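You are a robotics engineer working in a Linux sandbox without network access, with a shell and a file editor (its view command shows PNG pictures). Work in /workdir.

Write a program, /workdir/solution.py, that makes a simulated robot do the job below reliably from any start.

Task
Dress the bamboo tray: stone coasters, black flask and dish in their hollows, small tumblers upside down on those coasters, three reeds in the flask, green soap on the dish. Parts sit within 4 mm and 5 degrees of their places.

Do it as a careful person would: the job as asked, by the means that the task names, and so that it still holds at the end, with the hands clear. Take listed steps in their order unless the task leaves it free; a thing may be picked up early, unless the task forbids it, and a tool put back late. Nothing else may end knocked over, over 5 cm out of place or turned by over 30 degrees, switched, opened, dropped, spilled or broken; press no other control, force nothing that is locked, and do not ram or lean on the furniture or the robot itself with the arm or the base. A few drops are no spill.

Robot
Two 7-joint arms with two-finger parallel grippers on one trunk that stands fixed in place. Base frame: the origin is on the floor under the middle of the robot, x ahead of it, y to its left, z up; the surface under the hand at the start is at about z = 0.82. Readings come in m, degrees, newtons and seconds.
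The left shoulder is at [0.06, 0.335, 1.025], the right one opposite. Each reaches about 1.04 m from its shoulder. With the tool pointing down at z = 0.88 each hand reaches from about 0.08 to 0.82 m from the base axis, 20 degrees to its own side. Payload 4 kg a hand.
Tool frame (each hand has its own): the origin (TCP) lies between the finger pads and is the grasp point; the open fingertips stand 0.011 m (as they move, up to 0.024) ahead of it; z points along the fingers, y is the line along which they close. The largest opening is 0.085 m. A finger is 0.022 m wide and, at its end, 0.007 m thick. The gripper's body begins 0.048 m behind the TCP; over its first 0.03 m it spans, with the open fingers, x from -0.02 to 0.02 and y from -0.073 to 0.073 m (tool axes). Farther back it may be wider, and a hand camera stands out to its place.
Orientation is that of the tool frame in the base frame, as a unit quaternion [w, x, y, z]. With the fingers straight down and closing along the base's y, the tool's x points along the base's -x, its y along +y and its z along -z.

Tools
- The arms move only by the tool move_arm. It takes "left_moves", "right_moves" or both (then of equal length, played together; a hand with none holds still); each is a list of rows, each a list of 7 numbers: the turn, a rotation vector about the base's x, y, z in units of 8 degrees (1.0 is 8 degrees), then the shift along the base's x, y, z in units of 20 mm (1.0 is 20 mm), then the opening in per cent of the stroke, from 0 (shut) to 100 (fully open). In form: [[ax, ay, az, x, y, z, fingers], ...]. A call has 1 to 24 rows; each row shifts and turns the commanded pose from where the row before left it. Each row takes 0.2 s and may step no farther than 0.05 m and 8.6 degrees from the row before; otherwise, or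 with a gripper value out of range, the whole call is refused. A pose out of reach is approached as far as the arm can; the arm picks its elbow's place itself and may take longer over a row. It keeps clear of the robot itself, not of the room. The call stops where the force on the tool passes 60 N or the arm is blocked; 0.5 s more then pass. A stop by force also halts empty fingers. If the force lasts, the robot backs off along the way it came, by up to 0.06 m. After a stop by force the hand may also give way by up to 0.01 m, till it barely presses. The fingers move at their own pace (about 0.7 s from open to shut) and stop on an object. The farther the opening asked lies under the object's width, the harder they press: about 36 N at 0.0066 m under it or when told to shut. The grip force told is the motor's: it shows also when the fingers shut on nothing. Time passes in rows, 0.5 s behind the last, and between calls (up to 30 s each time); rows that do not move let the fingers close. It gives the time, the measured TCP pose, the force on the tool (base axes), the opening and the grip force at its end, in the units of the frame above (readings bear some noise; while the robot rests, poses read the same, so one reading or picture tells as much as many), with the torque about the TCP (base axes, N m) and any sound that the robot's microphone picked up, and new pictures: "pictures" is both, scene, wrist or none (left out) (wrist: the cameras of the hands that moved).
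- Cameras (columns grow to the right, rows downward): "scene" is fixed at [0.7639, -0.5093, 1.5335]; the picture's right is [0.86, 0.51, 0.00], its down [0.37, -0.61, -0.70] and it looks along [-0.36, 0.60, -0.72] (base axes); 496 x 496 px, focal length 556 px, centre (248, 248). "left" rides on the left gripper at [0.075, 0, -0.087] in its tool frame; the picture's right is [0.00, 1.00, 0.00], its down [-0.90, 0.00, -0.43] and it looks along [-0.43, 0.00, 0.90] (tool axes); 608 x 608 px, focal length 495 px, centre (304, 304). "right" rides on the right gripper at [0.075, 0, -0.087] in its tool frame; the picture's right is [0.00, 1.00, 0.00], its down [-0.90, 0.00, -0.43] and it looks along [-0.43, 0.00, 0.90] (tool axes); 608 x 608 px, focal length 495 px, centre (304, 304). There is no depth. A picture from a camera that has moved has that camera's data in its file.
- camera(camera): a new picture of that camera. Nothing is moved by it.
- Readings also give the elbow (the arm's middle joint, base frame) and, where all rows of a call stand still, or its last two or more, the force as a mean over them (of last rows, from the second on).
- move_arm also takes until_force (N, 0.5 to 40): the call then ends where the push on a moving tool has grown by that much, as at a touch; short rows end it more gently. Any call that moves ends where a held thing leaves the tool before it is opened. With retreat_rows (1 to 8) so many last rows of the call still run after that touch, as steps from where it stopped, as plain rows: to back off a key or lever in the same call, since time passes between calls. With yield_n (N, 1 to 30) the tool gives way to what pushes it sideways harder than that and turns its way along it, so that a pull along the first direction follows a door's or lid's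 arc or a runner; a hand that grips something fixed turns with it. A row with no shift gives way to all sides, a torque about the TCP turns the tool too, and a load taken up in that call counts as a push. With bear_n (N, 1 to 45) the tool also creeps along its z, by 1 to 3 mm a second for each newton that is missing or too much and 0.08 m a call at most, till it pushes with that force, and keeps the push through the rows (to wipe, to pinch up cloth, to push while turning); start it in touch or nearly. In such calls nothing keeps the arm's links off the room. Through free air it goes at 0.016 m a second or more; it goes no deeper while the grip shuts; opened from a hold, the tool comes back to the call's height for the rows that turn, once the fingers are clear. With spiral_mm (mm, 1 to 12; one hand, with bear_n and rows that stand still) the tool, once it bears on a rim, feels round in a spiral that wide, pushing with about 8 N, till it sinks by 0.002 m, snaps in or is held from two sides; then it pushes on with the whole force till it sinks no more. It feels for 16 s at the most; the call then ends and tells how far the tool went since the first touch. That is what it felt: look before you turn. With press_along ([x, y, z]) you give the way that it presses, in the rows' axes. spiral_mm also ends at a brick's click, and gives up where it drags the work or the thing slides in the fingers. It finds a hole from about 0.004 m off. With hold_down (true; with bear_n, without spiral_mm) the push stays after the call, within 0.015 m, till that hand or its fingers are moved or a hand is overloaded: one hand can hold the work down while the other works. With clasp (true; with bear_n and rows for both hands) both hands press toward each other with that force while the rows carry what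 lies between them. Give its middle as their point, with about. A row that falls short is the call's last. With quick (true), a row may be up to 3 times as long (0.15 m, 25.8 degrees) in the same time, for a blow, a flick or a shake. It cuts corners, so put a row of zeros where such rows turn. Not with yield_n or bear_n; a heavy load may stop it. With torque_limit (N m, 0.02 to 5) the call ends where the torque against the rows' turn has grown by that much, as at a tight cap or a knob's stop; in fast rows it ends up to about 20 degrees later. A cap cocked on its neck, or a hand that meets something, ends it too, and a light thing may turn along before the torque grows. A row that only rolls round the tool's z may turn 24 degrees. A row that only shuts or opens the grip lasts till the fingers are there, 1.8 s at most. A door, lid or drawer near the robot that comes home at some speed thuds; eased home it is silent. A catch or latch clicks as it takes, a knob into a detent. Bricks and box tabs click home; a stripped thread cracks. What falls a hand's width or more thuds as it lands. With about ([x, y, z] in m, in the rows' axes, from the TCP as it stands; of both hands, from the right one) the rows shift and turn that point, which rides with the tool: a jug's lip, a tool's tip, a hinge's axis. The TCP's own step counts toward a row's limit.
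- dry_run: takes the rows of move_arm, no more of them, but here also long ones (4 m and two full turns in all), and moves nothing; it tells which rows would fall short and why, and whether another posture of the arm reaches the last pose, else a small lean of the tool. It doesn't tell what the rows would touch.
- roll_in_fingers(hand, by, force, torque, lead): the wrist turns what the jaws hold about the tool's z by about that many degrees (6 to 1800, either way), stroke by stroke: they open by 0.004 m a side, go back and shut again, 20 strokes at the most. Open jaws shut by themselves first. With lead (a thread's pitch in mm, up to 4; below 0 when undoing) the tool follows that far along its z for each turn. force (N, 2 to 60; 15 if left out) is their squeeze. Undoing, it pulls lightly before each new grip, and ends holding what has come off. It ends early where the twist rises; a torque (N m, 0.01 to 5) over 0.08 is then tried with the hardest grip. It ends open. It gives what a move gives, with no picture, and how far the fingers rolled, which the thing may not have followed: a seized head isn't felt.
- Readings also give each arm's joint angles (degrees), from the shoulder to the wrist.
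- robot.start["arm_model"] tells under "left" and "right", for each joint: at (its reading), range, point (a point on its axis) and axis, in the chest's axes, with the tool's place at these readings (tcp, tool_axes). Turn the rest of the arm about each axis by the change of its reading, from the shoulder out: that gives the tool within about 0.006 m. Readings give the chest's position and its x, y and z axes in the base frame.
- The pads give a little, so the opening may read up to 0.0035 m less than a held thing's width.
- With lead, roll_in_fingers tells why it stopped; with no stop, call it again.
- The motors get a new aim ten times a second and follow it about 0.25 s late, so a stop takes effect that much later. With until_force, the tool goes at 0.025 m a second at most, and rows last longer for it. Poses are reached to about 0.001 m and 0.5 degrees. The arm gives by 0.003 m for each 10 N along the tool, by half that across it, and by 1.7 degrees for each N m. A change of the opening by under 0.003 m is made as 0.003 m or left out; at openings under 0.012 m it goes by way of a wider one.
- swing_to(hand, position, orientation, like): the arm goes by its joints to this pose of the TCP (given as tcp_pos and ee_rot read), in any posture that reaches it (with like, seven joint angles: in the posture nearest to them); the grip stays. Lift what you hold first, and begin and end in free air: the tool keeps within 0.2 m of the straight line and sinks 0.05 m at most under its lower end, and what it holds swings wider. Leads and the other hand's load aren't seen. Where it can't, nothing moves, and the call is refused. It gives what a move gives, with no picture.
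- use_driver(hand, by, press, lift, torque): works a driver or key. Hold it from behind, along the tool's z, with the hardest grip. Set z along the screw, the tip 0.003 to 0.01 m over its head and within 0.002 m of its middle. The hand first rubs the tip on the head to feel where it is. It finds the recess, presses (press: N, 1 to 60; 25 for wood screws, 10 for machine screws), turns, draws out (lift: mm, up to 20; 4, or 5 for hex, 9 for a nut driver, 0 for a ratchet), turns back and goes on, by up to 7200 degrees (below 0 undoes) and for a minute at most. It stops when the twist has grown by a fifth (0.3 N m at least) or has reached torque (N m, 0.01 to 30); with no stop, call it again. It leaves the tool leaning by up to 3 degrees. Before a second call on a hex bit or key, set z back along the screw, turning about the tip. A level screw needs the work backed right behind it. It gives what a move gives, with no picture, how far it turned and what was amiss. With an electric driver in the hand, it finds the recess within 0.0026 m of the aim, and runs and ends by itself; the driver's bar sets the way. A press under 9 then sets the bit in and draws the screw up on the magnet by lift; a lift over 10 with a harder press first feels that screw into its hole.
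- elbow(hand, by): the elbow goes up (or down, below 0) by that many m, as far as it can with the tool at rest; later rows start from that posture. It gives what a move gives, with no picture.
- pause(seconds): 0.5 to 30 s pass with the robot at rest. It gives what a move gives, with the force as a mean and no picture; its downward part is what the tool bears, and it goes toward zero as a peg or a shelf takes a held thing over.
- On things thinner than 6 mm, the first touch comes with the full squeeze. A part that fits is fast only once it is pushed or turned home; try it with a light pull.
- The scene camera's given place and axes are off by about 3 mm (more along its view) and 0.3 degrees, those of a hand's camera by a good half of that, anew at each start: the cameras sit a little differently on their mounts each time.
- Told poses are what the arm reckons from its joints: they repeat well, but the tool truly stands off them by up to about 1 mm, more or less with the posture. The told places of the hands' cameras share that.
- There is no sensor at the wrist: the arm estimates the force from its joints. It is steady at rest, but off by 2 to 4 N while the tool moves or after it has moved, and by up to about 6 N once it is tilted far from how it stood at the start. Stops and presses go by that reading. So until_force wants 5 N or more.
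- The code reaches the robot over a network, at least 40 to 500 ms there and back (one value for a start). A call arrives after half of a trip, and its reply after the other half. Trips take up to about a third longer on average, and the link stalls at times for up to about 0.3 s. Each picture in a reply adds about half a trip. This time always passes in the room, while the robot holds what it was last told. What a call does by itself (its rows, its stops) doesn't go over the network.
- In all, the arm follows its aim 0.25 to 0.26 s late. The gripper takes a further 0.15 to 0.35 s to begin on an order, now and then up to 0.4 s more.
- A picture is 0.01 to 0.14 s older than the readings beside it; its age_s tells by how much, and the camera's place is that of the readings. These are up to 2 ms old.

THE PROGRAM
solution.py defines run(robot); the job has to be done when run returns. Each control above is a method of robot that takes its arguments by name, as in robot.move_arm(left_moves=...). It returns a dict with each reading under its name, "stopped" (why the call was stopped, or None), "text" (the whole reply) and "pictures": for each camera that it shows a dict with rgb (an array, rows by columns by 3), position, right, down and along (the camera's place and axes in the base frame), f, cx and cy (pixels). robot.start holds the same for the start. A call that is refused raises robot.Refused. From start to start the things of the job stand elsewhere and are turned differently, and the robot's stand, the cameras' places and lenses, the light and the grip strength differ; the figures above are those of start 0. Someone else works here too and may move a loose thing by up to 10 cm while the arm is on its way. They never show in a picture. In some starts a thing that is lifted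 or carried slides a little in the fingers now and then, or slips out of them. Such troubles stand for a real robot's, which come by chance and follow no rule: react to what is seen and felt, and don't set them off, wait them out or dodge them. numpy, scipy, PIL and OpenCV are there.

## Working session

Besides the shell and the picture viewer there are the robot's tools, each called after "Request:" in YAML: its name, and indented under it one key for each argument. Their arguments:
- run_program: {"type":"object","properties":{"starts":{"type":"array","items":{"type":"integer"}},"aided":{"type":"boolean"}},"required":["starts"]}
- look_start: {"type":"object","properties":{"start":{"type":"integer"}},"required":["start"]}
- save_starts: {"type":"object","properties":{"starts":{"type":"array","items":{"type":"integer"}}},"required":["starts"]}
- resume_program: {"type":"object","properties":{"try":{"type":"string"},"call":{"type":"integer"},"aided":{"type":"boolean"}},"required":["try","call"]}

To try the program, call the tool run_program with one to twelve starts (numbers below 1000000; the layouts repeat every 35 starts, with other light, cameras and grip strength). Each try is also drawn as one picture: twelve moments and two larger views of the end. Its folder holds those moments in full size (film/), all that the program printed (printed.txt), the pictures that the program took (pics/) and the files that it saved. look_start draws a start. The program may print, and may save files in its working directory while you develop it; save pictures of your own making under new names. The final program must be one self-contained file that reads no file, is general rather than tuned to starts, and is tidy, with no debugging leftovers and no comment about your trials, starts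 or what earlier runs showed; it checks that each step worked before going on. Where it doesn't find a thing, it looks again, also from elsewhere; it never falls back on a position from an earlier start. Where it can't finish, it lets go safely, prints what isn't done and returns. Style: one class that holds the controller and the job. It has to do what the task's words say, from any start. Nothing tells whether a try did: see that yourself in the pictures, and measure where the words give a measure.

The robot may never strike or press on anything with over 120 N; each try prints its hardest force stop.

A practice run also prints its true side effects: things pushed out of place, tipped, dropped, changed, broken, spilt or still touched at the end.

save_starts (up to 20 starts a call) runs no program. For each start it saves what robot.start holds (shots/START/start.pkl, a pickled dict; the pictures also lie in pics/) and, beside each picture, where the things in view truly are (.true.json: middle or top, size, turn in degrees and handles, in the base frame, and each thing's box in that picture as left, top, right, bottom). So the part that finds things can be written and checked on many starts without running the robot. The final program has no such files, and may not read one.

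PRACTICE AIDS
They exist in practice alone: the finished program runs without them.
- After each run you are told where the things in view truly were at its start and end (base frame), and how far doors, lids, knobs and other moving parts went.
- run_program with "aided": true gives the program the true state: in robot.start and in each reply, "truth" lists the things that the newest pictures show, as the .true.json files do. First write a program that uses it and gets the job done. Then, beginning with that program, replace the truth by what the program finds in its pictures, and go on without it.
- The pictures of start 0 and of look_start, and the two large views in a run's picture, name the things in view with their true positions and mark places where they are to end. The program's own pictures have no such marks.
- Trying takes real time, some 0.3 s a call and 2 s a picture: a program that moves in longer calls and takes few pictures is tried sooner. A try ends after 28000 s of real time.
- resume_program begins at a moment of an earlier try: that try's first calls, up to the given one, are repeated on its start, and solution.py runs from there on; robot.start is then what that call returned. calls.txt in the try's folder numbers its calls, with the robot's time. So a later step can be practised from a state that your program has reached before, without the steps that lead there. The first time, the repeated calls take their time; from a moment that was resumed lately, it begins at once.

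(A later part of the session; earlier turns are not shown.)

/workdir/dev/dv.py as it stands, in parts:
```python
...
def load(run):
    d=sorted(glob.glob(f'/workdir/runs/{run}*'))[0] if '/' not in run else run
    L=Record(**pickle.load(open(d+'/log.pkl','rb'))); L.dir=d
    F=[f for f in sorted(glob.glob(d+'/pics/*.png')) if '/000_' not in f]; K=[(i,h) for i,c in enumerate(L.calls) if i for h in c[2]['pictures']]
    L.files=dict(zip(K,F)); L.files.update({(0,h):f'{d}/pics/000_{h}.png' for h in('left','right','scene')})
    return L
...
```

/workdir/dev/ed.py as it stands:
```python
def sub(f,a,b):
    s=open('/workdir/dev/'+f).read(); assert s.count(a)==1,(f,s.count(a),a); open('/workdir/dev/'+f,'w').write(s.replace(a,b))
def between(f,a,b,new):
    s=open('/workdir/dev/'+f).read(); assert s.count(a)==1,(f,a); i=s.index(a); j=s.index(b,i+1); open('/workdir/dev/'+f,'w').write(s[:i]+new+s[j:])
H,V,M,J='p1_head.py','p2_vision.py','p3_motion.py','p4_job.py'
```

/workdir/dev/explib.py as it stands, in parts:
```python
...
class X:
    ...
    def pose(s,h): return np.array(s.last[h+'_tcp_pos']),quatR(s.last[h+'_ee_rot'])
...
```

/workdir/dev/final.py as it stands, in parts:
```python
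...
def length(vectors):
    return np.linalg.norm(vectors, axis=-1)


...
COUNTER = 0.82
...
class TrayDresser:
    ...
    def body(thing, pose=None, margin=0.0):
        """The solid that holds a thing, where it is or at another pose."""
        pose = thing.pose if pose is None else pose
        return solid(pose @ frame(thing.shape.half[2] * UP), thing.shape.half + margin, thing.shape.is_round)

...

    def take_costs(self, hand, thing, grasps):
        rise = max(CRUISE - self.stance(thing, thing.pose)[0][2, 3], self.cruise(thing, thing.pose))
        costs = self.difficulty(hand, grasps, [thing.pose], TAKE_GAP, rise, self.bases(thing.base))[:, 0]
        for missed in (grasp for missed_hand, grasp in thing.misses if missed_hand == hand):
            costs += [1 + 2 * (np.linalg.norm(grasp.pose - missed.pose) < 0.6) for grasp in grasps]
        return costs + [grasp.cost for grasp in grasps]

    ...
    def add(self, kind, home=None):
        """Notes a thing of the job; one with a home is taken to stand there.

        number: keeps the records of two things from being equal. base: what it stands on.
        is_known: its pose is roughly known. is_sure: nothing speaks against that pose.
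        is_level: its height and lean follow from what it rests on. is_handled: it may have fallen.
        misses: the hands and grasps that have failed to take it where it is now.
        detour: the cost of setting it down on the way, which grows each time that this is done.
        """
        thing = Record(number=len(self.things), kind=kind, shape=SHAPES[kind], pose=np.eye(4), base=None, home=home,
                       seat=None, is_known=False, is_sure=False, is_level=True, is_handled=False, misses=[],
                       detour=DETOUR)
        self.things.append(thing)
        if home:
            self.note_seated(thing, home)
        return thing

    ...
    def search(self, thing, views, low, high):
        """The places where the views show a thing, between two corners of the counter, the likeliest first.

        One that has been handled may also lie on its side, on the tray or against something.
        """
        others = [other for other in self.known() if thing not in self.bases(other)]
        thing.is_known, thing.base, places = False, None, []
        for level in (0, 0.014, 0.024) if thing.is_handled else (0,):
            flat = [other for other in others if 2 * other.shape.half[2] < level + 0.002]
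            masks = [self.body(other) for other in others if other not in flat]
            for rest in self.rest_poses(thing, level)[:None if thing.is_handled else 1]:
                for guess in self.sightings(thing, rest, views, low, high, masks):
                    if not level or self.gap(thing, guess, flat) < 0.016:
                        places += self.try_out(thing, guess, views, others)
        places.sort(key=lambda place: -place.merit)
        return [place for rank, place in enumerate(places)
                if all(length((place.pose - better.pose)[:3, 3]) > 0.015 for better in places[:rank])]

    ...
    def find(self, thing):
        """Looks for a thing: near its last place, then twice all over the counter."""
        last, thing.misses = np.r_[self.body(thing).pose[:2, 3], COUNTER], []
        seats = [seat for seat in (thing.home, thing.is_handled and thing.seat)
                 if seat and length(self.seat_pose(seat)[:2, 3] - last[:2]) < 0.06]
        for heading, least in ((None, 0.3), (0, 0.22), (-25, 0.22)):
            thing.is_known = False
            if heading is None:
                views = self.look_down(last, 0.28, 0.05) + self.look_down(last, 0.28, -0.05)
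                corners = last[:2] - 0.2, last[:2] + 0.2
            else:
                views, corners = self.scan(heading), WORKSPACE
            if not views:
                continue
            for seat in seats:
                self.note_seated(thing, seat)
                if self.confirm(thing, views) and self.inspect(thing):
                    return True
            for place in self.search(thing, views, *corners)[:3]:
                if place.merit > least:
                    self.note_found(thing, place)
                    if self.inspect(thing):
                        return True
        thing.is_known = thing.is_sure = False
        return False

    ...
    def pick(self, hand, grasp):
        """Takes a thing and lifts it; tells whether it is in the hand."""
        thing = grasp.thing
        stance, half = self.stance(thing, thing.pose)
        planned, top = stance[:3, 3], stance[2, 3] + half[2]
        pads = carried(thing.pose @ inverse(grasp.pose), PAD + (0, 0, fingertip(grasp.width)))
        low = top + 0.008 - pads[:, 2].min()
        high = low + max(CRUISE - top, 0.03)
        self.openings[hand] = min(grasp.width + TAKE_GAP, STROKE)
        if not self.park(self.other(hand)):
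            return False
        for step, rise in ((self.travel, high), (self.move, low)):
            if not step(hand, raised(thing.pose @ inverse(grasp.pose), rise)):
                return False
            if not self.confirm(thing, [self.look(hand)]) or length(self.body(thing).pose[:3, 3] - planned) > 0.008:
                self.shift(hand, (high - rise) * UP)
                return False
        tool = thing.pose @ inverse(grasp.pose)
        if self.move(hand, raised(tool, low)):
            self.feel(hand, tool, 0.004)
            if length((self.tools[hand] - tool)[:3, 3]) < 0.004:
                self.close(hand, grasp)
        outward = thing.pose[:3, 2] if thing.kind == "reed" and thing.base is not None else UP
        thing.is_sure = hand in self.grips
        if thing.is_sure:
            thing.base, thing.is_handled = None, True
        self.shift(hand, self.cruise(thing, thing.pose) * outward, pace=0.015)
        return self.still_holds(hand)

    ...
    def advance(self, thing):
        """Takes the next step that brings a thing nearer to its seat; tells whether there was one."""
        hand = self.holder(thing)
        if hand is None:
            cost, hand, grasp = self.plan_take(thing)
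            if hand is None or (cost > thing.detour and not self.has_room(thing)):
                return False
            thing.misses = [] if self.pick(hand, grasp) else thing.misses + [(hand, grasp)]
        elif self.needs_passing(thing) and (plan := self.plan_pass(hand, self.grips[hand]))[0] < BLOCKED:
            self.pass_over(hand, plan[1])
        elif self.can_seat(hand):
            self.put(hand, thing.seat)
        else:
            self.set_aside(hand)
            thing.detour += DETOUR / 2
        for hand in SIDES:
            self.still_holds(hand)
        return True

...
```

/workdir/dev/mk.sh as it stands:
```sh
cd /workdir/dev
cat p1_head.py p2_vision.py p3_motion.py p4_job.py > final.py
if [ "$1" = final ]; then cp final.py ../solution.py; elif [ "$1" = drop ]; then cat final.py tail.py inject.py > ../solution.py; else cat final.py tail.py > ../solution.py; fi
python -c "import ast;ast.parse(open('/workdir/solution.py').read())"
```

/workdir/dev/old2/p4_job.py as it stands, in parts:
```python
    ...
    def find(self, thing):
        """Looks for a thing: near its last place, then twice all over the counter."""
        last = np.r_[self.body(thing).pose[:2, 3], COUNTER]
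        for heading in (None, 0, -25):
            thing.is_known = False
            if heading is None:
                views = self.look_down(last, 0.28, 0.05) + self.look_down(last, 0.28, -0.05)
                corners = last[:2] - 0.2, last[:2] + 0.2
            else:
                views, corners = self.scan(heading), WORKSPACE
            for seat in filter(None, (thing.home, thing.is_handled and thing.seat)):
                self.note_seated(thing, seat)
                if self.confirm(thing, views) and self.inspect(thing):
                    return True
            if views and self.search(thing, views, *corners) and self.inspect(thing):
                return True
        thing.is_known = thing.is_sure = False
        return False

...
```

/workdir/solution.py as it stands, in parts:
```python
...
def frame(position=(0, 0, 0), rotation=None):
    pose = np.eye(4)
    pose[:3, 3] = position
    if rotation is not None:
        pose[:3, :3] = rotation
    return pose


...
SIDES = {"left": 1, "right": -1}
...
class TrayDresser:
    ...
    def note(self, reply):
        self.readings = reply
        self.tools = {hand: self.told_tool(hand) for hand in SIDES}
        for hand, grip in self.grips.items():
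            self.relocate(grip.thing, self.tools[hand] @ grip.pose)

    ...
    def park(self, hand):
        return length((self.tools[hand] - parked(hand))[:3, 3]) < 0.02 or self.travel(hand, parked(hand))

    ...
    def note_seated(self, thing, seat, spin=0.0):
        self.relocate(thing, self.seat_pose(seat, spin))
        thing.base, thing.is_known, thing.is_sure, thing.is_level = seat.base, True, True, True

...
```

View /tmp/a.png

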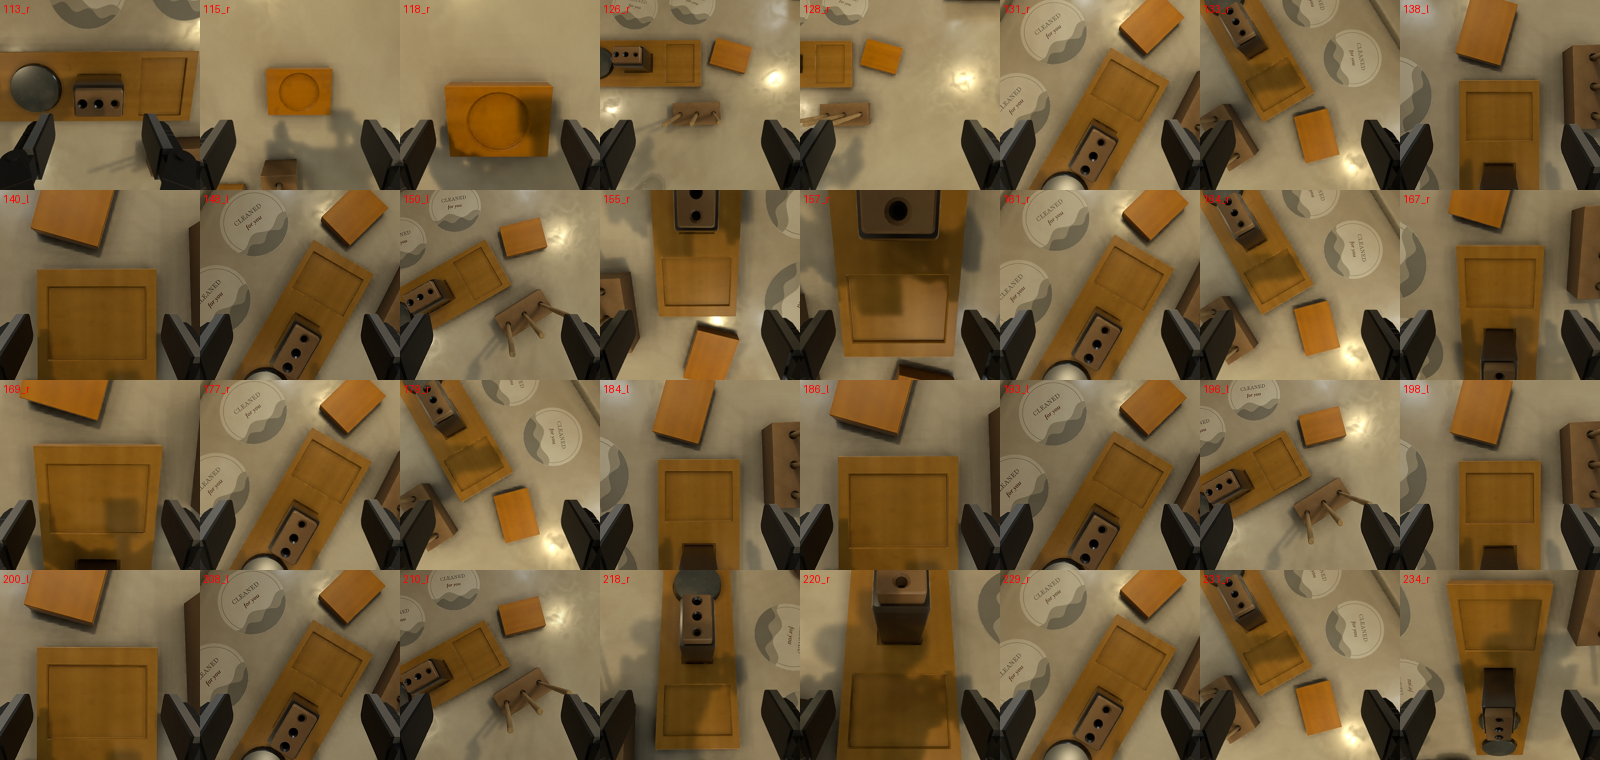

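```bash
cd /workdir/dev && grep -n "misses" p*.py tail.py | cut -c1-170 && cat > e91.py <<'E'
from ed import *
sub(M,'''        for missed in (grasp for missed_hand, grasp in thing.misses if missed_hand == hand):
''','''        for missed in (miss.grasp for miss in self.misses_at(thing, thing.pose) if miss.hand == hand):
''')
sub(M,'''    def take_costs(self, hand, thing, grasps):
''','''    def misses_at(self, thing, pose):
        """The attempts that have failed to take a thing at about a pose."""
        return [miss for miss in thing.misses if length(miss.place - self.body(thing, pose).pose[:3, 3]) < 0.02]

    def take_costs(self, hand, thing, grasps):
''')
sub(J,'''        misses: the hands and grasps that have failed to take it where it is now.
''','''        misses: the attempts that have failed to take it since it was last gripped.
''')
sub(J,'''        One that has been handled may also lie on its side, on the tray or against something.
        """
''','''        One that has been handled may also lie on its side, on the tray or against something.
        A place at which it couldn't be taken is less likely.
        """
''')
sub(J,'''        places.sort(key=lambda place: -place.merit)
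''','''        places.sort(key=lambda place: 0.2 * len(self.misses_at(thing, place.pose)) - place.merit)
''')
sub(J,'''        last, thing.misses = np.r_[self.body(thing).pose[:2, 3], COUNTER], []
''','''        last = np.r_[self.body(thing).pose[:2, 3], COUNTER]
''')
sub(J,'''            thing.base, thing.is_handled = None, True
''','''            thing.base, thing.is_handled, thing.misses = None, True, []
''')
sub(J,'''            thing.misses = [] if self.pick(hand, grasp) else thing.misses + [(hand, grasp)]
''','''            thing.misses.append(Record(hand=hand, grasp=grasp, place=self.body(thing).pose[:3, 3]))
            if not self.pick(hand, grasp) and thing.is_handled:
                thing.is_known = thing.is_sure = False
''')
E
python e91.py; sh mk.sh
```

```text
p3_motion.py:236:                grasps.append(Record(thing=thing, width=width, squeezes=squeezes, pose=held, cost=cost, misses=0,
p3_motion.py:262:        for missed in (grasp for missed_hand, grasp in thing.misses if missed_hand == hand):
p4_job.py:10:        misses: the hands and grasps that have failed to take it where it is now.
p4_job.py:14:                       seat=None, is_known=False, is_sure=False, is_level=True, is_handled=False, misses=[],
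p4_job.py:176:        last, thing.misses = np.r_[self.body(thing).pose[:2, 3], COUNTER], []
p4_job.py:324:        After misses it aims a little off, in the direction in which things slide in the fingers.
p4_job.py:329:        nudge = frame(NUDGES[grip.misses % len(NUDGES)] * forward)
p4_job.py:330:        tolerance = (0.0017 + seat.depth / 10 if seat.depth else 0.005) + 0.0003 * grip.misses
p4_job.py:331:        grip.misses += 1
p4_job.py:398:            thing.misses = [] if self.pick(hand, grasp) else thing.misses + [(hand, grasp)]
```

Request:
run_program:
  starts: [248]
  aided: true

```text
start 248: the program ran to its end; ended at 687 s after 257 calls; force stops 0; side effects: none; picture: runs/029_start248/film.png
truly, at the start (base frame, m): bamboo tray middle [0.629, -0.051, 0.827], turned -90.0 degrees; stone coaster middle [0.586, 0.178, 0.825], turned -175.0 degrees; small tumbler middle [0.509, 0.26, 0.859], turned 8.0 degrees; stone coaster middle [0.484, 0.002, 0.825], turned -95.0 degrees; small tumbler middle [0.378, -0.123, 0.859], turned -136.0 degrees; scent flask middle [0.47, -0.098, 0.855], turned 125.0 degrees; thick reed middle [0.524, -0.179, 0.911], turned -88.0 degrees; thick reed middle [0.525, -0.211, 0.911], turned -88.0 degrees; thick reed middle [0.526, -0.243, 0.911], turned -88.0 degrees; small dish middle [0.501, -0.357, 0.827], turned -91.0 degrees; soap cake middle [0.454, 0.081, 0.828], turned 55.0 degrees; reed stand middle [0.527, -0.213, 0.837], turned -88.0 degrees; hair dryer middle [0.786, 0.245, 0.857], turned -90.0 degrees; spent reed middle [0.8, 0.048, 0.917], turned -90.0 degrees; hair dryer switch middle [0.807, 0.198, 0.869], slid to -0.0 (shut 0.0, open 0.016); reed diffuser middle [0.8, 0.035,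 0.862], turned -90.0 degrees
truly, at the end (base frame, m): bamboo tray middle [0.629, -0.051, 0.827], turned -90.0 degrees; stone coaster middle [0.63, 0.075, 0.836], turned 155.0 degrees; small tumbler middle [0.629, 0.075, 0.881], turned 52.0 degrees; stone coaster middle [0.629, -0.009, 0.836], turned -65.0 degrees; small tumbler middle [0.629, -0.009, 0.881], turned 116.0 degrees; scent flask middle [0.63, -0.093, 0.866], turned 91.0 degrees; thick reed middle [0.63, -0.093, 0.931], turned -120.0 degrees; thick reed middle [0.629, -0.073, 0.931], turned -104.0 degrees; thick reed middle [0.63, -0.113, 0.931], turned -44.0 degrees; small dish middle [0.63, -0.178, 0.838], turned 90.0 degrees; soap cake middle [0.63, -0.178, 0.851], turned 10.0 degrees; drinking glass middle [0.583, -0.592, 0.864], turned -83.0 degrees; cleaning cloth middle [0.497, 0.898, 0.823], its own corners [[0.387, 1.013, 0.823], [0.381, 0.795, 0.823], [0.601, 0.788, 0.823], [0.607, 1.005, 0.823]], 100% lying open
truly, parts that move: hair dryer switch slides from 0 (shut) to 16 (open) mm: -0 at the start, -0 to -0 on the way, -0 at the end; top supply drawer slides from 0 (shut) to 360 (open) mm: 0 at the start, 0 to 0 on the way, 0 at the end; middle supply drawer slides from 0 (shut) to 360 (open) mm: 0 at the start, 0 to 0 on the way, 0 at the end
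The tray is dressed.
```

```bash
cd /workdir/runs && awk '/SLIP/{f=1} f' 029_start248/dev.log | cut -c1-200 | head -70
```

```text
(no output)
```

```bash
cd /workdir/dev && sed -n 100,122p ../runs/028_start248/calls.txt | tr '\n' ';'; cat > inject_resume.py <<'E'


# ================================================================ development: resume after the dish has fallen
class Resumed(Logged):
    surveying = False

    def survey(self):
        self.surveying = True
        for hand in SIDES:
            self.park(hand)
        self.note(self.robot.move_arm(left_moves=[[0] * 6 + [100]] * 5, right_moves=[[0] * 6 + [100]] * 5, pictures='both'))
        ok = super().survey()
        self.surveying = False
        return ok

    def search(self, thing, *a):
        return [] if self.surveying and thing.kind in ('coaster', 'flask', 'dish') else super().search(thing, *a)

    def locate(self, thing):
        return False if self.surveying and thing.kind in ('coaster', 'flask', 'dish') else super().locate(thing)

    def parts(self):
        parts = super().parts()
        for thing in parts[:3]:
            self.note_seated(thing, thing.seat)
        self.spots += [np.array(p) for p in ((.586, .178), (.484, .002), (.47, -.098), (.501, -.357))]
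        parts[3].pose, parts[3].is_handled = frame((.585, -.25, .93)), True
        return parts


Logged = Resumed
E
sh mk.sh; cat inject_resume.py >> ../solution.py; python - <<'E'
import json,numpy as np
for n in ('126_right','128_right'): print(json.load(open(f'/workdir/runs/028_start248/pics/{n}.json'))['position'])
E
```

```text
100 280.5 s move_arm;101 281.6 s move_arm;102 301.4 s move_arm;103 302.6 s move_arm;104 307.6 s move_arm;105 308.8 s move_arm;106 314.2 s move_arm;107 320.3 s move_arm;108 323.2 s move_arm;109 324.4 s move_arm;110 326.4 s move_arm;111 327.6 s move_arm;112 329.2 s move_arm;113 331.4 s move_arm;114 334.1 s move_arm;115 336.5 s move_arm;116 338.8 s move_arm;117 341.8 s move_arm;118 342.9 s move_arm;119 346.0 s move_arm;120 347.1 s move_arm;121 353.9 s move_arm;122 356.4 s move_arm;[0.5499, -0.2187, 1.2119]
[0.5488, -0.3179, 1.211]
```

```bash
cd /workdir/dev && sed -i 's/frame((.585, -.25, .93))/frame((.608, -.268, .93))/' inject_resume.py && sh mk.sh && cat inject_resume.py >> ../solution.py
```

```text
(no output)
```

Request:
resume_program:
  try: "028_start248"
  call: 101
  aided: true

```text
start 248: the program ran to its end; ended at 968 s after 252 calls; force stops 0; side effects: none; picture: runs/030_start248/film.png
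truly, at the start (base frame, m): bamboo tray middle [0.629, -0.051, 0.827], turned -90.0 degrees; stone coaster middle [0.586, 0.178, 0.825], turned -175.0 degrees; small tumbler middle [0.509, 0.26, 0.859], turned 8.0 degrees; stone coaster middle [0.484, 0.002, 0.825], turned -95.0 degrees; small tumbler middle [0.378, -0.123, 0.859], turned -136.0 degrees; scent flask middle [0.47, -0.098, 0.855], turned 125.0 degrees; thick reed middle [0.524, -0.179, 0.911], turned -88.0 degrees; thick reed middle [0.525, -0.211, 0.911], turned -88.0 degrees; thick reed middle [0.526, -0.243, 0.911], turned -88.0 degrees; small dish middle [0.501, -0.357, 0.827], turned -91.0 degrees; soap cake middle [0.454, 0.081, 0.828], turned 55.0 degrees; reed stand middle [0.527, -0.213, 0.837], turned -88.0 degrees; hair dryer middle [0.786, 0.245, 0.857], turned -90.0 degrees; spent reed middle [0.8, 0.048, 0.917], turned -90.0 degrees; hair dryer switch middle [0.807, 0.198, 0.869], slid to -0.0 (shut 0.0, open 0.016); reed diffuser middle [0.8, 0.035, 0.862], turned -90.0 degrees
truly, at the end (base frame, m): bamboo tray middle [0.628, -0.05, 0.827], turned -90.0 degrees; stone coaster middle [0.63, 0.076, 0.836], turned 155.0 degrees; small tumbler middle [0.629, 0.076, 0.881], turned 51.0 degrees; stone coaster middle [0.628, -0.008, 0.836], turned -61.0 degrees; small tumbler middle [0.628, -0.008, 0.881], turned 120.0 degrees; scent flask middle [0.628, -0.092, 0.866], turned 90.0 degrees; thick reed middle [0.628, -0.092, 0.931], turned -45.0 degrees; thick reed middle [0.627, -0.071, 0.931], turned -105.0 degrees; thick reed middle [0.627, -0.112, 0.931], turned -46.0 degrees; small dish middle [0.628, -0.176, 0.838], turned -90.0 degrees; soap cake middle [0.628, -0.175, 0.851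], turned 10.0 degrees; drinking glass middle [0.583, -0.592, 0.864], turned -83.0 degrees; cleaning cloth middle [0.497, 0.898, 0.823], its own corners [[0.387, 1.013, 0.823], [0.381, 0.795, 0.823], [0.601, 0.788, 0.823], [0.607, 1.005, 0.823]], 100% lying open
truly, parts that move: hair dryer switch slides from 0 (shut) to 16 (open) mm: -0 at the start, -0 to -0 on the way, -0 at the end; top supply drawer slides from 0 (shut) to 360 (open) mm: 0 at the start, 0 to 0 on the way, 0 at the end; middle supply drawer slides from 0 (shut) to 360 (open) mm: 0 at the start, 0 to 0 on the way, 0 at the end; bamboo box drawer slides from 0 (shut) to 150 (open) mm: 0 at the start, 0 to 0 on the way, 0 at the end
The tray is dressed.
```

```bash
cd /workdir/runs && d=$(ls -d 030* | head -1); echo $d; awk '/find dish/{f=1} /plan tumbler/{f=0} f' $d/dev.log | cut -c1-230 | head -70
```

```text
030_start248
 22 332.9 !! find dish
 26 362.2 !! search dish 0.65 [ 626.9 -178.7  849. ] t180 E[-19.1 103.3  14.5] T180; 0.54 [ 645.1 -281.2  835. ] t180 ; 0.47 [ 626.9 -178.7  834. ] t0 ;
 26 362.2 !! inspect dish
 30 388.4    fit dish 0.73 [ 3.5  2.6 -1.6] [-0.   0.   0.1] tilt 180.0 E[-15.6 105.9  12.9] T180
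 30 388.4 plan dish left cost 9.8 w 76 at [ 630.4 -176.1  849. ] az -90 lean 25
 30 388.4 pick left dish
 34 404.0    fit dish 0.88 [-1.5 -3.7 -5.4] [-0.  -0.  -0.1] tilt 180.0 E[-17.1 102.3   9.1] T180
 34 404.0    height left 3.2
 36 407.2    fit dish 0.95 [ 0.3 -0.2 -5.4] [-0.  0. -0.] tilt 180.0 E[-16.8 102.1   9.1] T180
 36 407.2    height left 5.0
 38 410.9    feel True [-0.3 -0.7 -0.3] F [-0.1, -0.4, 4.5]
 39 413.4    fingers left 64.0 -> 0.064 0.1 [0.7, 0.0, 3.2]
 40 415.8    fingers left 85.3 -> 0.0853 0.0 [-0.2, 0.5, 1.3]
 41 418.1 !! pick -> False
 41 418.1 !! find dish
 45 428.2    fit dish 0.51 [-2.3 -0.5  0.1] [0.  0.  0.5] tilt 0.0 E[-21.7 104.9  11.6] T180
 45 428.2 !! misfit dish 0.90
 45 428.2 !! inspect dish
 49 436.4    fit tray 0.79 [ 0.3 -0.3  3.1] [-0.   0.   0.1] tilt 0.0 E[-0.  -1.   3.1] T0
 49 436.4    fit dish 0.39 [1.8 1.2 0.4] [-0.  -0.  -0.5] tilt 0.0 E[-19.4 105.8  11.9] T180
 49 436.4 !! confirm failed dish views 2 tint True
 53 445.4    fit tray 0.75 [-0.4  0.   3.3] [-0.   0.   0.1] tilt 0.0 E[-0.4 -0.9  3.3] T0
 53 445.4    fit dish 0.35 [-1.1 -0.3  0.1] [ 0.  -0.  -0.4] tilt 0.0 E[-22.5 104.3  11.6] T180
 53 445.4 !! confirm failed dish views 2 tint True
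 53 445.4 !! inspect -> False
 53 445.4 !! search dish 0.59 [ 644.9 -284.5  835. ] t180 E[-1.1 -2.5  0.5] T180; 0.45 [ 645.1 -284.4  820. ] t0 ; 0.65 [ 624.8 -175.9  851.1] t177 ;
 53 445.4 !! inspect dish
 59 483.7    fit dish 0.83 [ 0.4  2.4 -0.2] [-0.  -0.   0.4] tilt 180.0 E[-0.7 -0.1  0.3] T180
 59 483.7 plan dish right cost 8.3 w 76 at [ 645.3 -282.1  835. ] az -16 lean 18
 59 483.7 pick right dish
 61 488.3    fit dish 0.62 [-0.3  0.2 -2.2] [ 0.   0.  -0.1] tilt 180.0 E[-0.9  0.2 -1.7] T180
 61 488.3    height right 1.3
 63 491.4    fit dish 0.94 [ 0.3 -0.3  0.3] [0.  0.  0.1] tilt 180.0 E[-0.6 -0.2  0.8] T180
 65 495.2    feel True [0.3 0.8 0.5] F [-0.1, 0.1, 1.2]
 66 497.5    fingers right 64.0 -> 0.076 26.2 [0.1, 0.7, 0.9]
 67 500.1 pass_over right 
 69 506.3    fit dish* 0.86 [-0.5  0.   0.2] [ 0.2 -0.4 -0.3] tilt 90.0 E[0.3 1.2 0.7] T90
 72 515.7    fit dish* 0.83 [ 0.7 -0.8  3.9] [0.3 0.  0.4] tilt 89.3 E[0.9 0.3 5. ] T90
 74 518.7    fit dish* 0.87 [ 0.1 -0.7  0.1] [ 0.3 -0.1 -0.7] tilt 89.1 E[ 1.  -0.4  5.1] T90
 76 523.5    feel True [ 0.1 -0.2 -0.6] F [-0.3, 1.6, 2.6]
 77 525.8    fingers left 64.0 -> 0.076 26.5 [0.6, 2.2, 3.9]
 78 528.1    fingers right 84.0 -> 0.084 0.0 [0.0, 3.7, -0.1]
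 80 535.1 put left 
 83 543.4    fit dish* 0.82 [0.  0.  2.7] [-0.1 -0.4 -0.1] tilt 0.5 E[ 0.1 -1.3  5.1] T1
 83 543.4    fit tray 0.90 [0.4 0.2 3.6] [-0. -0. -0.] tilt 0.0 E[-0.  -0.8  3.6] T0
 83 543.4    height left 2.9
 85 547.2    fit dish* 0.80 [-0.  -0.   0.1] [ 0.  -0.1 -0. ] tilt 0.6 E[ 0.5 -1.   2.4] T1
 85 547.2    height left 1.4
 87 553.7    feel False [ 0.6 -0.6  8.1] F [0.6, 0.3, 3.7]
 88 556.4    fingers left 84.0 -> 0.0844 0.0 [0.6, 0.1, 3.2]
 90 559.9    fit dish 0.94 [0.6 0.2 0.4] [ 0.  -0.  -0.1] tilt 0.0 E[-0.2 -0.9  0.9] T0
 90 559.9    misfit dish 0.24
```

```bash
cd /workdir/dev && cat > e92.py <<'E'
from ed import *
sub(J,'''        A place at which it couldn't be taken is less likely.
''','')
sub(J,'''        places.sort(key=lambda place: 0.2 * len(self.misses_at(thing, place.pose)) - place.merit)
''','''        places.sort(key=lambda place: -place.merit)
''')
sub(J,'''        """Looks for a thing: near its last place, then twice all over the counter."""
''','''        """Looks for a thing: near its last place, then twice all over the counter.

        A place at which it couldn't be taken may only look like it, and so is tried later.
        """
''')
sub(J,'''            for place in self.search(thing, views, *corners)[:3]:
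''','''            for place in sorted(self.search(thing, views, *corners)[:3],
                                key=lambda place: 0.2 * len(self.misses_at(thing, place.pose)) - place.merit):
''')
sub(J,'''            if not self.pick(hand, grasp) and thing.is_handled:
                thing.is_known = thing.is_sure = False
''','''            if not self.pick(hand, grasp) and thing.is_handled and not thing.is_sure:
                thing.is_known = False
''')
E
python e92.py; sh mk.sh; cat inject_resume.py >> ../solution.py; awk 'length>120' final.py | wc -l; grep -n "def advance" -A24 p4_job.py
```

```text
0
395:    def advance(self, thing):
396-        """Takes the next step that brings a thing nearer to its seat; tells whether there was one."""
397-        hand = self.holder(thing)
398-        if hand is None:
399-            cost, hand, grasp = self.plan_take(thing)
400-            if hand is None or (cost > thing.detour and not self.has_room(thing)):
401-                return False
402-            thing.misses.append(Record(hand=hand, grasp=grasp, place=self.body(thing).pose[:3, 3]))
403-            if not self.pick(hand, grasp) and thing.is_handled and not thing.is_sure:
404-                thing.is_known = False
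405-        elif self.needs_passing(thing) and (plan := self.plan_pass(hand, self.grips[hand]))[0] < BLOCKED:
406-            self.pass_over(hand, plan[1])
407-        elif self.can_seat(hand):
408-            self.put(hand, thing.seat)
409-        else:
410-            self.set_aside(hand)
411-            thing.detour += DETOUR / 2
412-        for hand in SIDES:
413-            self.still_holds(hand)
414-        return True
415-
416-    def settle(self, thing):
417-        """Brings a thing to its seat, whatever becomes of it on the way."""
418-        for steps_left in range(12, -1, -1):
419-            if not (self.locate(thing) and self.locate(thing.seat.base)) or self.is_seated(thing):
```

Request:
resume_program:
  try: "028_start248"
  call: 101
  aided: false

```text
start 248: the program ran to its end; ended at 1043 s after 273 calls; force stops 0; side effects: none; picture: runs/031_start248/film.png
truly, at the start (base frame, m): bamboo tray middle [0.629, -0.051, 0.827], turned -90.0 degrees; stone coaster middle [0.586, 0.178, 0.825], turned -175.0 degrees; small tumbler middle [0.509, 0.26, 0.859], turned 8.0 degrees; stone coaster middle [0.484, 0.002, 0.825], turned -95.0 degrees; small tumbler middle [0.378, -0.123, 0.859], turned -136.0 degrees; scent flask middle [0.47, -0.098, 0.855], turned 125.0 degrees; thick reed middle [0.524, -0.179, 0.911], turned -88.0 degrees; thick reed middle [0.525, -0.211, 0.911], turned -88.0 degrees; thick reed middle [0.526, -0.243, 0.911], turned -88.0 degrees; small dish middle [0.501, -0.357, 0.827], turned -91.0 degrees; soap cake middle [0.454, 0.081, 0.828], turned 55.0 degrees; reed stand middle [0.527, -0.213, 0.837], turned -88.0 degrees; hair dryer middle [0.786, 0.245, 0.857], turned -90.0 degrees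; spent reed middle [0.8, 0.048, 0.917], turned -90.0 degrees; hair dryer switch middle [0.807, 0.198, 0.869], slid to -0.0 (shut 0.0, open 0.016); reed diffuser middle [0.8, 0.035, 0.862], turned -90.0 degrees
truly, at the end (base frame, m): bamboo tray middle [0.628, -0.051, 0.827], turned -90.0 degrees; stone coaster middle [0.629, 0.075, 0.836], turned 155.0 degrees; small tumbler middle [0.629, 0.075, 0.881], turned 55.0 degrees; stone coaster middle [0.629, -0.009, 0.836], turned -61.0 degrees; small tumbler middle [0.629, -0.009, 0.881], turned 114.0 degrees; scent flask middle [0.629, -0.093, 0.866], turned 90.0 degrees; thick reed middle [0.629, -0.093, 0.931], turned -45.0 degrees; thick reed middle [0.629, -0.073, 0.931], turned -90.0 degrees; thick reed middle [0.628, -0.113, 0.931], turned -45.0 degrees; small dish middle [0.627, -0.178, 0.838], turned -90.0 degrees; soap cake middle [0.627, -0.177, 0.851], turned 10.0 degrees; drinking glass middle [0.583, -0.592, 0.864], turned -83.0 degrees; cleaning cloth middle [0.497, 0.898, 0.823], its own corners [[0.387, 1.013, 0.823], [0.381, 0.795, 0.823], [0.601, 0.788, 0.823], [0.607, 1.005, 0.823]], 100% lying open
truly, parts that move: hair dryer switch slides from 0 (shut) to 16 (open) mm: -0 at the start, -0 to -0 on the way, -0 at the end; bamboo box drawer slides from 0 (shut) to 150 (open) mm: 0 at the start, 0 to 0 on the way, 0 at the end; top supply drawer slides from 0 (shut) to 360 (open) mm: 0 at the start, 0 to 0 on the way, 0 at the end
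The tray is dressed.
```

```bash
cd /workdir/runs && d=$(ls -d 031* | head -1); echo $d; awk '/find dish/{f=1} f' $d/dev.log | grep '!!\|plan dish\|misfit dish' | cut -c1-170 | head -24
```

```text
031_start248
 22 332.6 !! find dish
 26 360.6 !! search dish 0.59 [ 627.3 -177.9  846.8] t176 ; 0.50 [ 645.1 -281.2  835. ] t180 ; 0.44 [ 645.3 -281.3  820. ] t0 ;
 26 360.6 !! inspect dish
 30 387.1 plan dish right cost 12.5 w 76 at [ 630.7 -175.8  844.6] az 90 lean 12
 39 407.3 !! pick -> False
 39 407.3 !! find dish
 43 416.8 !! confirm failed dish views 2 tint True
 43 416.8 !! search dish 0.66 [ 626.  -176.6  846.1] t177 ; 0.59 [ 645.1 -280.9  835. ] t180 ; 0.46 [ 645.3 -281.1  820. ] t0 ;
 43 416.8 !! inspect dish
 47 444.6 plan dish right cost 8.3 w 76 at [ 645.6 -282.   835. ] az -16 lean 18
 55 458.6 !! SLIP [[0.6503, -0.2841, 0.907]]
 55 460.5 !! move right False miss [ -0.4  -0.4 -35.1] [0. 0. 0.] q [-16.7  42.1 -42.9  86.9  47.4  52.4 -57.2] model [ 8.7 32.4  0.  84.6 -9.7 47.1 29.7]
 55 460.5 !! pick -> False
 55 460.5 !! find dish
 59 468.2 !! search dish 0.59 [ 651.8 -287.6  835. ] t180 ; 0.55 [ 625.6 -176.6  850. ] t166 ; 0.47 [ 651.8 -287.6  820. ] t0 ;
 59 468.2 !! inspect dish
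 63 495.1 plan dish right cost 7.9 w 76 at [ 651.8 -288.   835. ] az -22 lean 18
 72 511.5 !! SLIP [[0.6488, -0.2844, 1.0217]]
 72 511.5 !! TEXT heard: thud
 72 513.3 !! move right False miss [ 120.7 -284.4 -106.8] [-88.1  18.1 -15.4] q [-13.4  33.8 -39.7  75.2  35.4  66.1 -51.4] model [  7.   28.1   0.  119.8 113.3  76.1 -60
 72 513.3 !! find dish
 76 520.3 !! search dish 0.61 [ 649.9 -288.3  835. ] t180 ; 0.50 [ 625.5 -179.9  859. ] t180 ; 0.49 [ 649.9 -288.3  820. ] t0 ;
 76 520.3 !! inspect dish
 80 547.7 plan dish right cost 7.8 w 76 at [ 649.8 -288.7  835. ] az -23 lean 18
```

```bash
cd /workdir/dev && sh mk.sh final && cmp final.py ../solution.py && mkdir -p old10 && cp p1_head.py p2_vision.py p3_motion.py p4_job.py final.py old10/ && tail -4 ../solution.py && grep -c "Logged\|Resumed\|truth" ../solution.py
```

```text
def run(robot):
    TrayDresser(robot).work()
0
```

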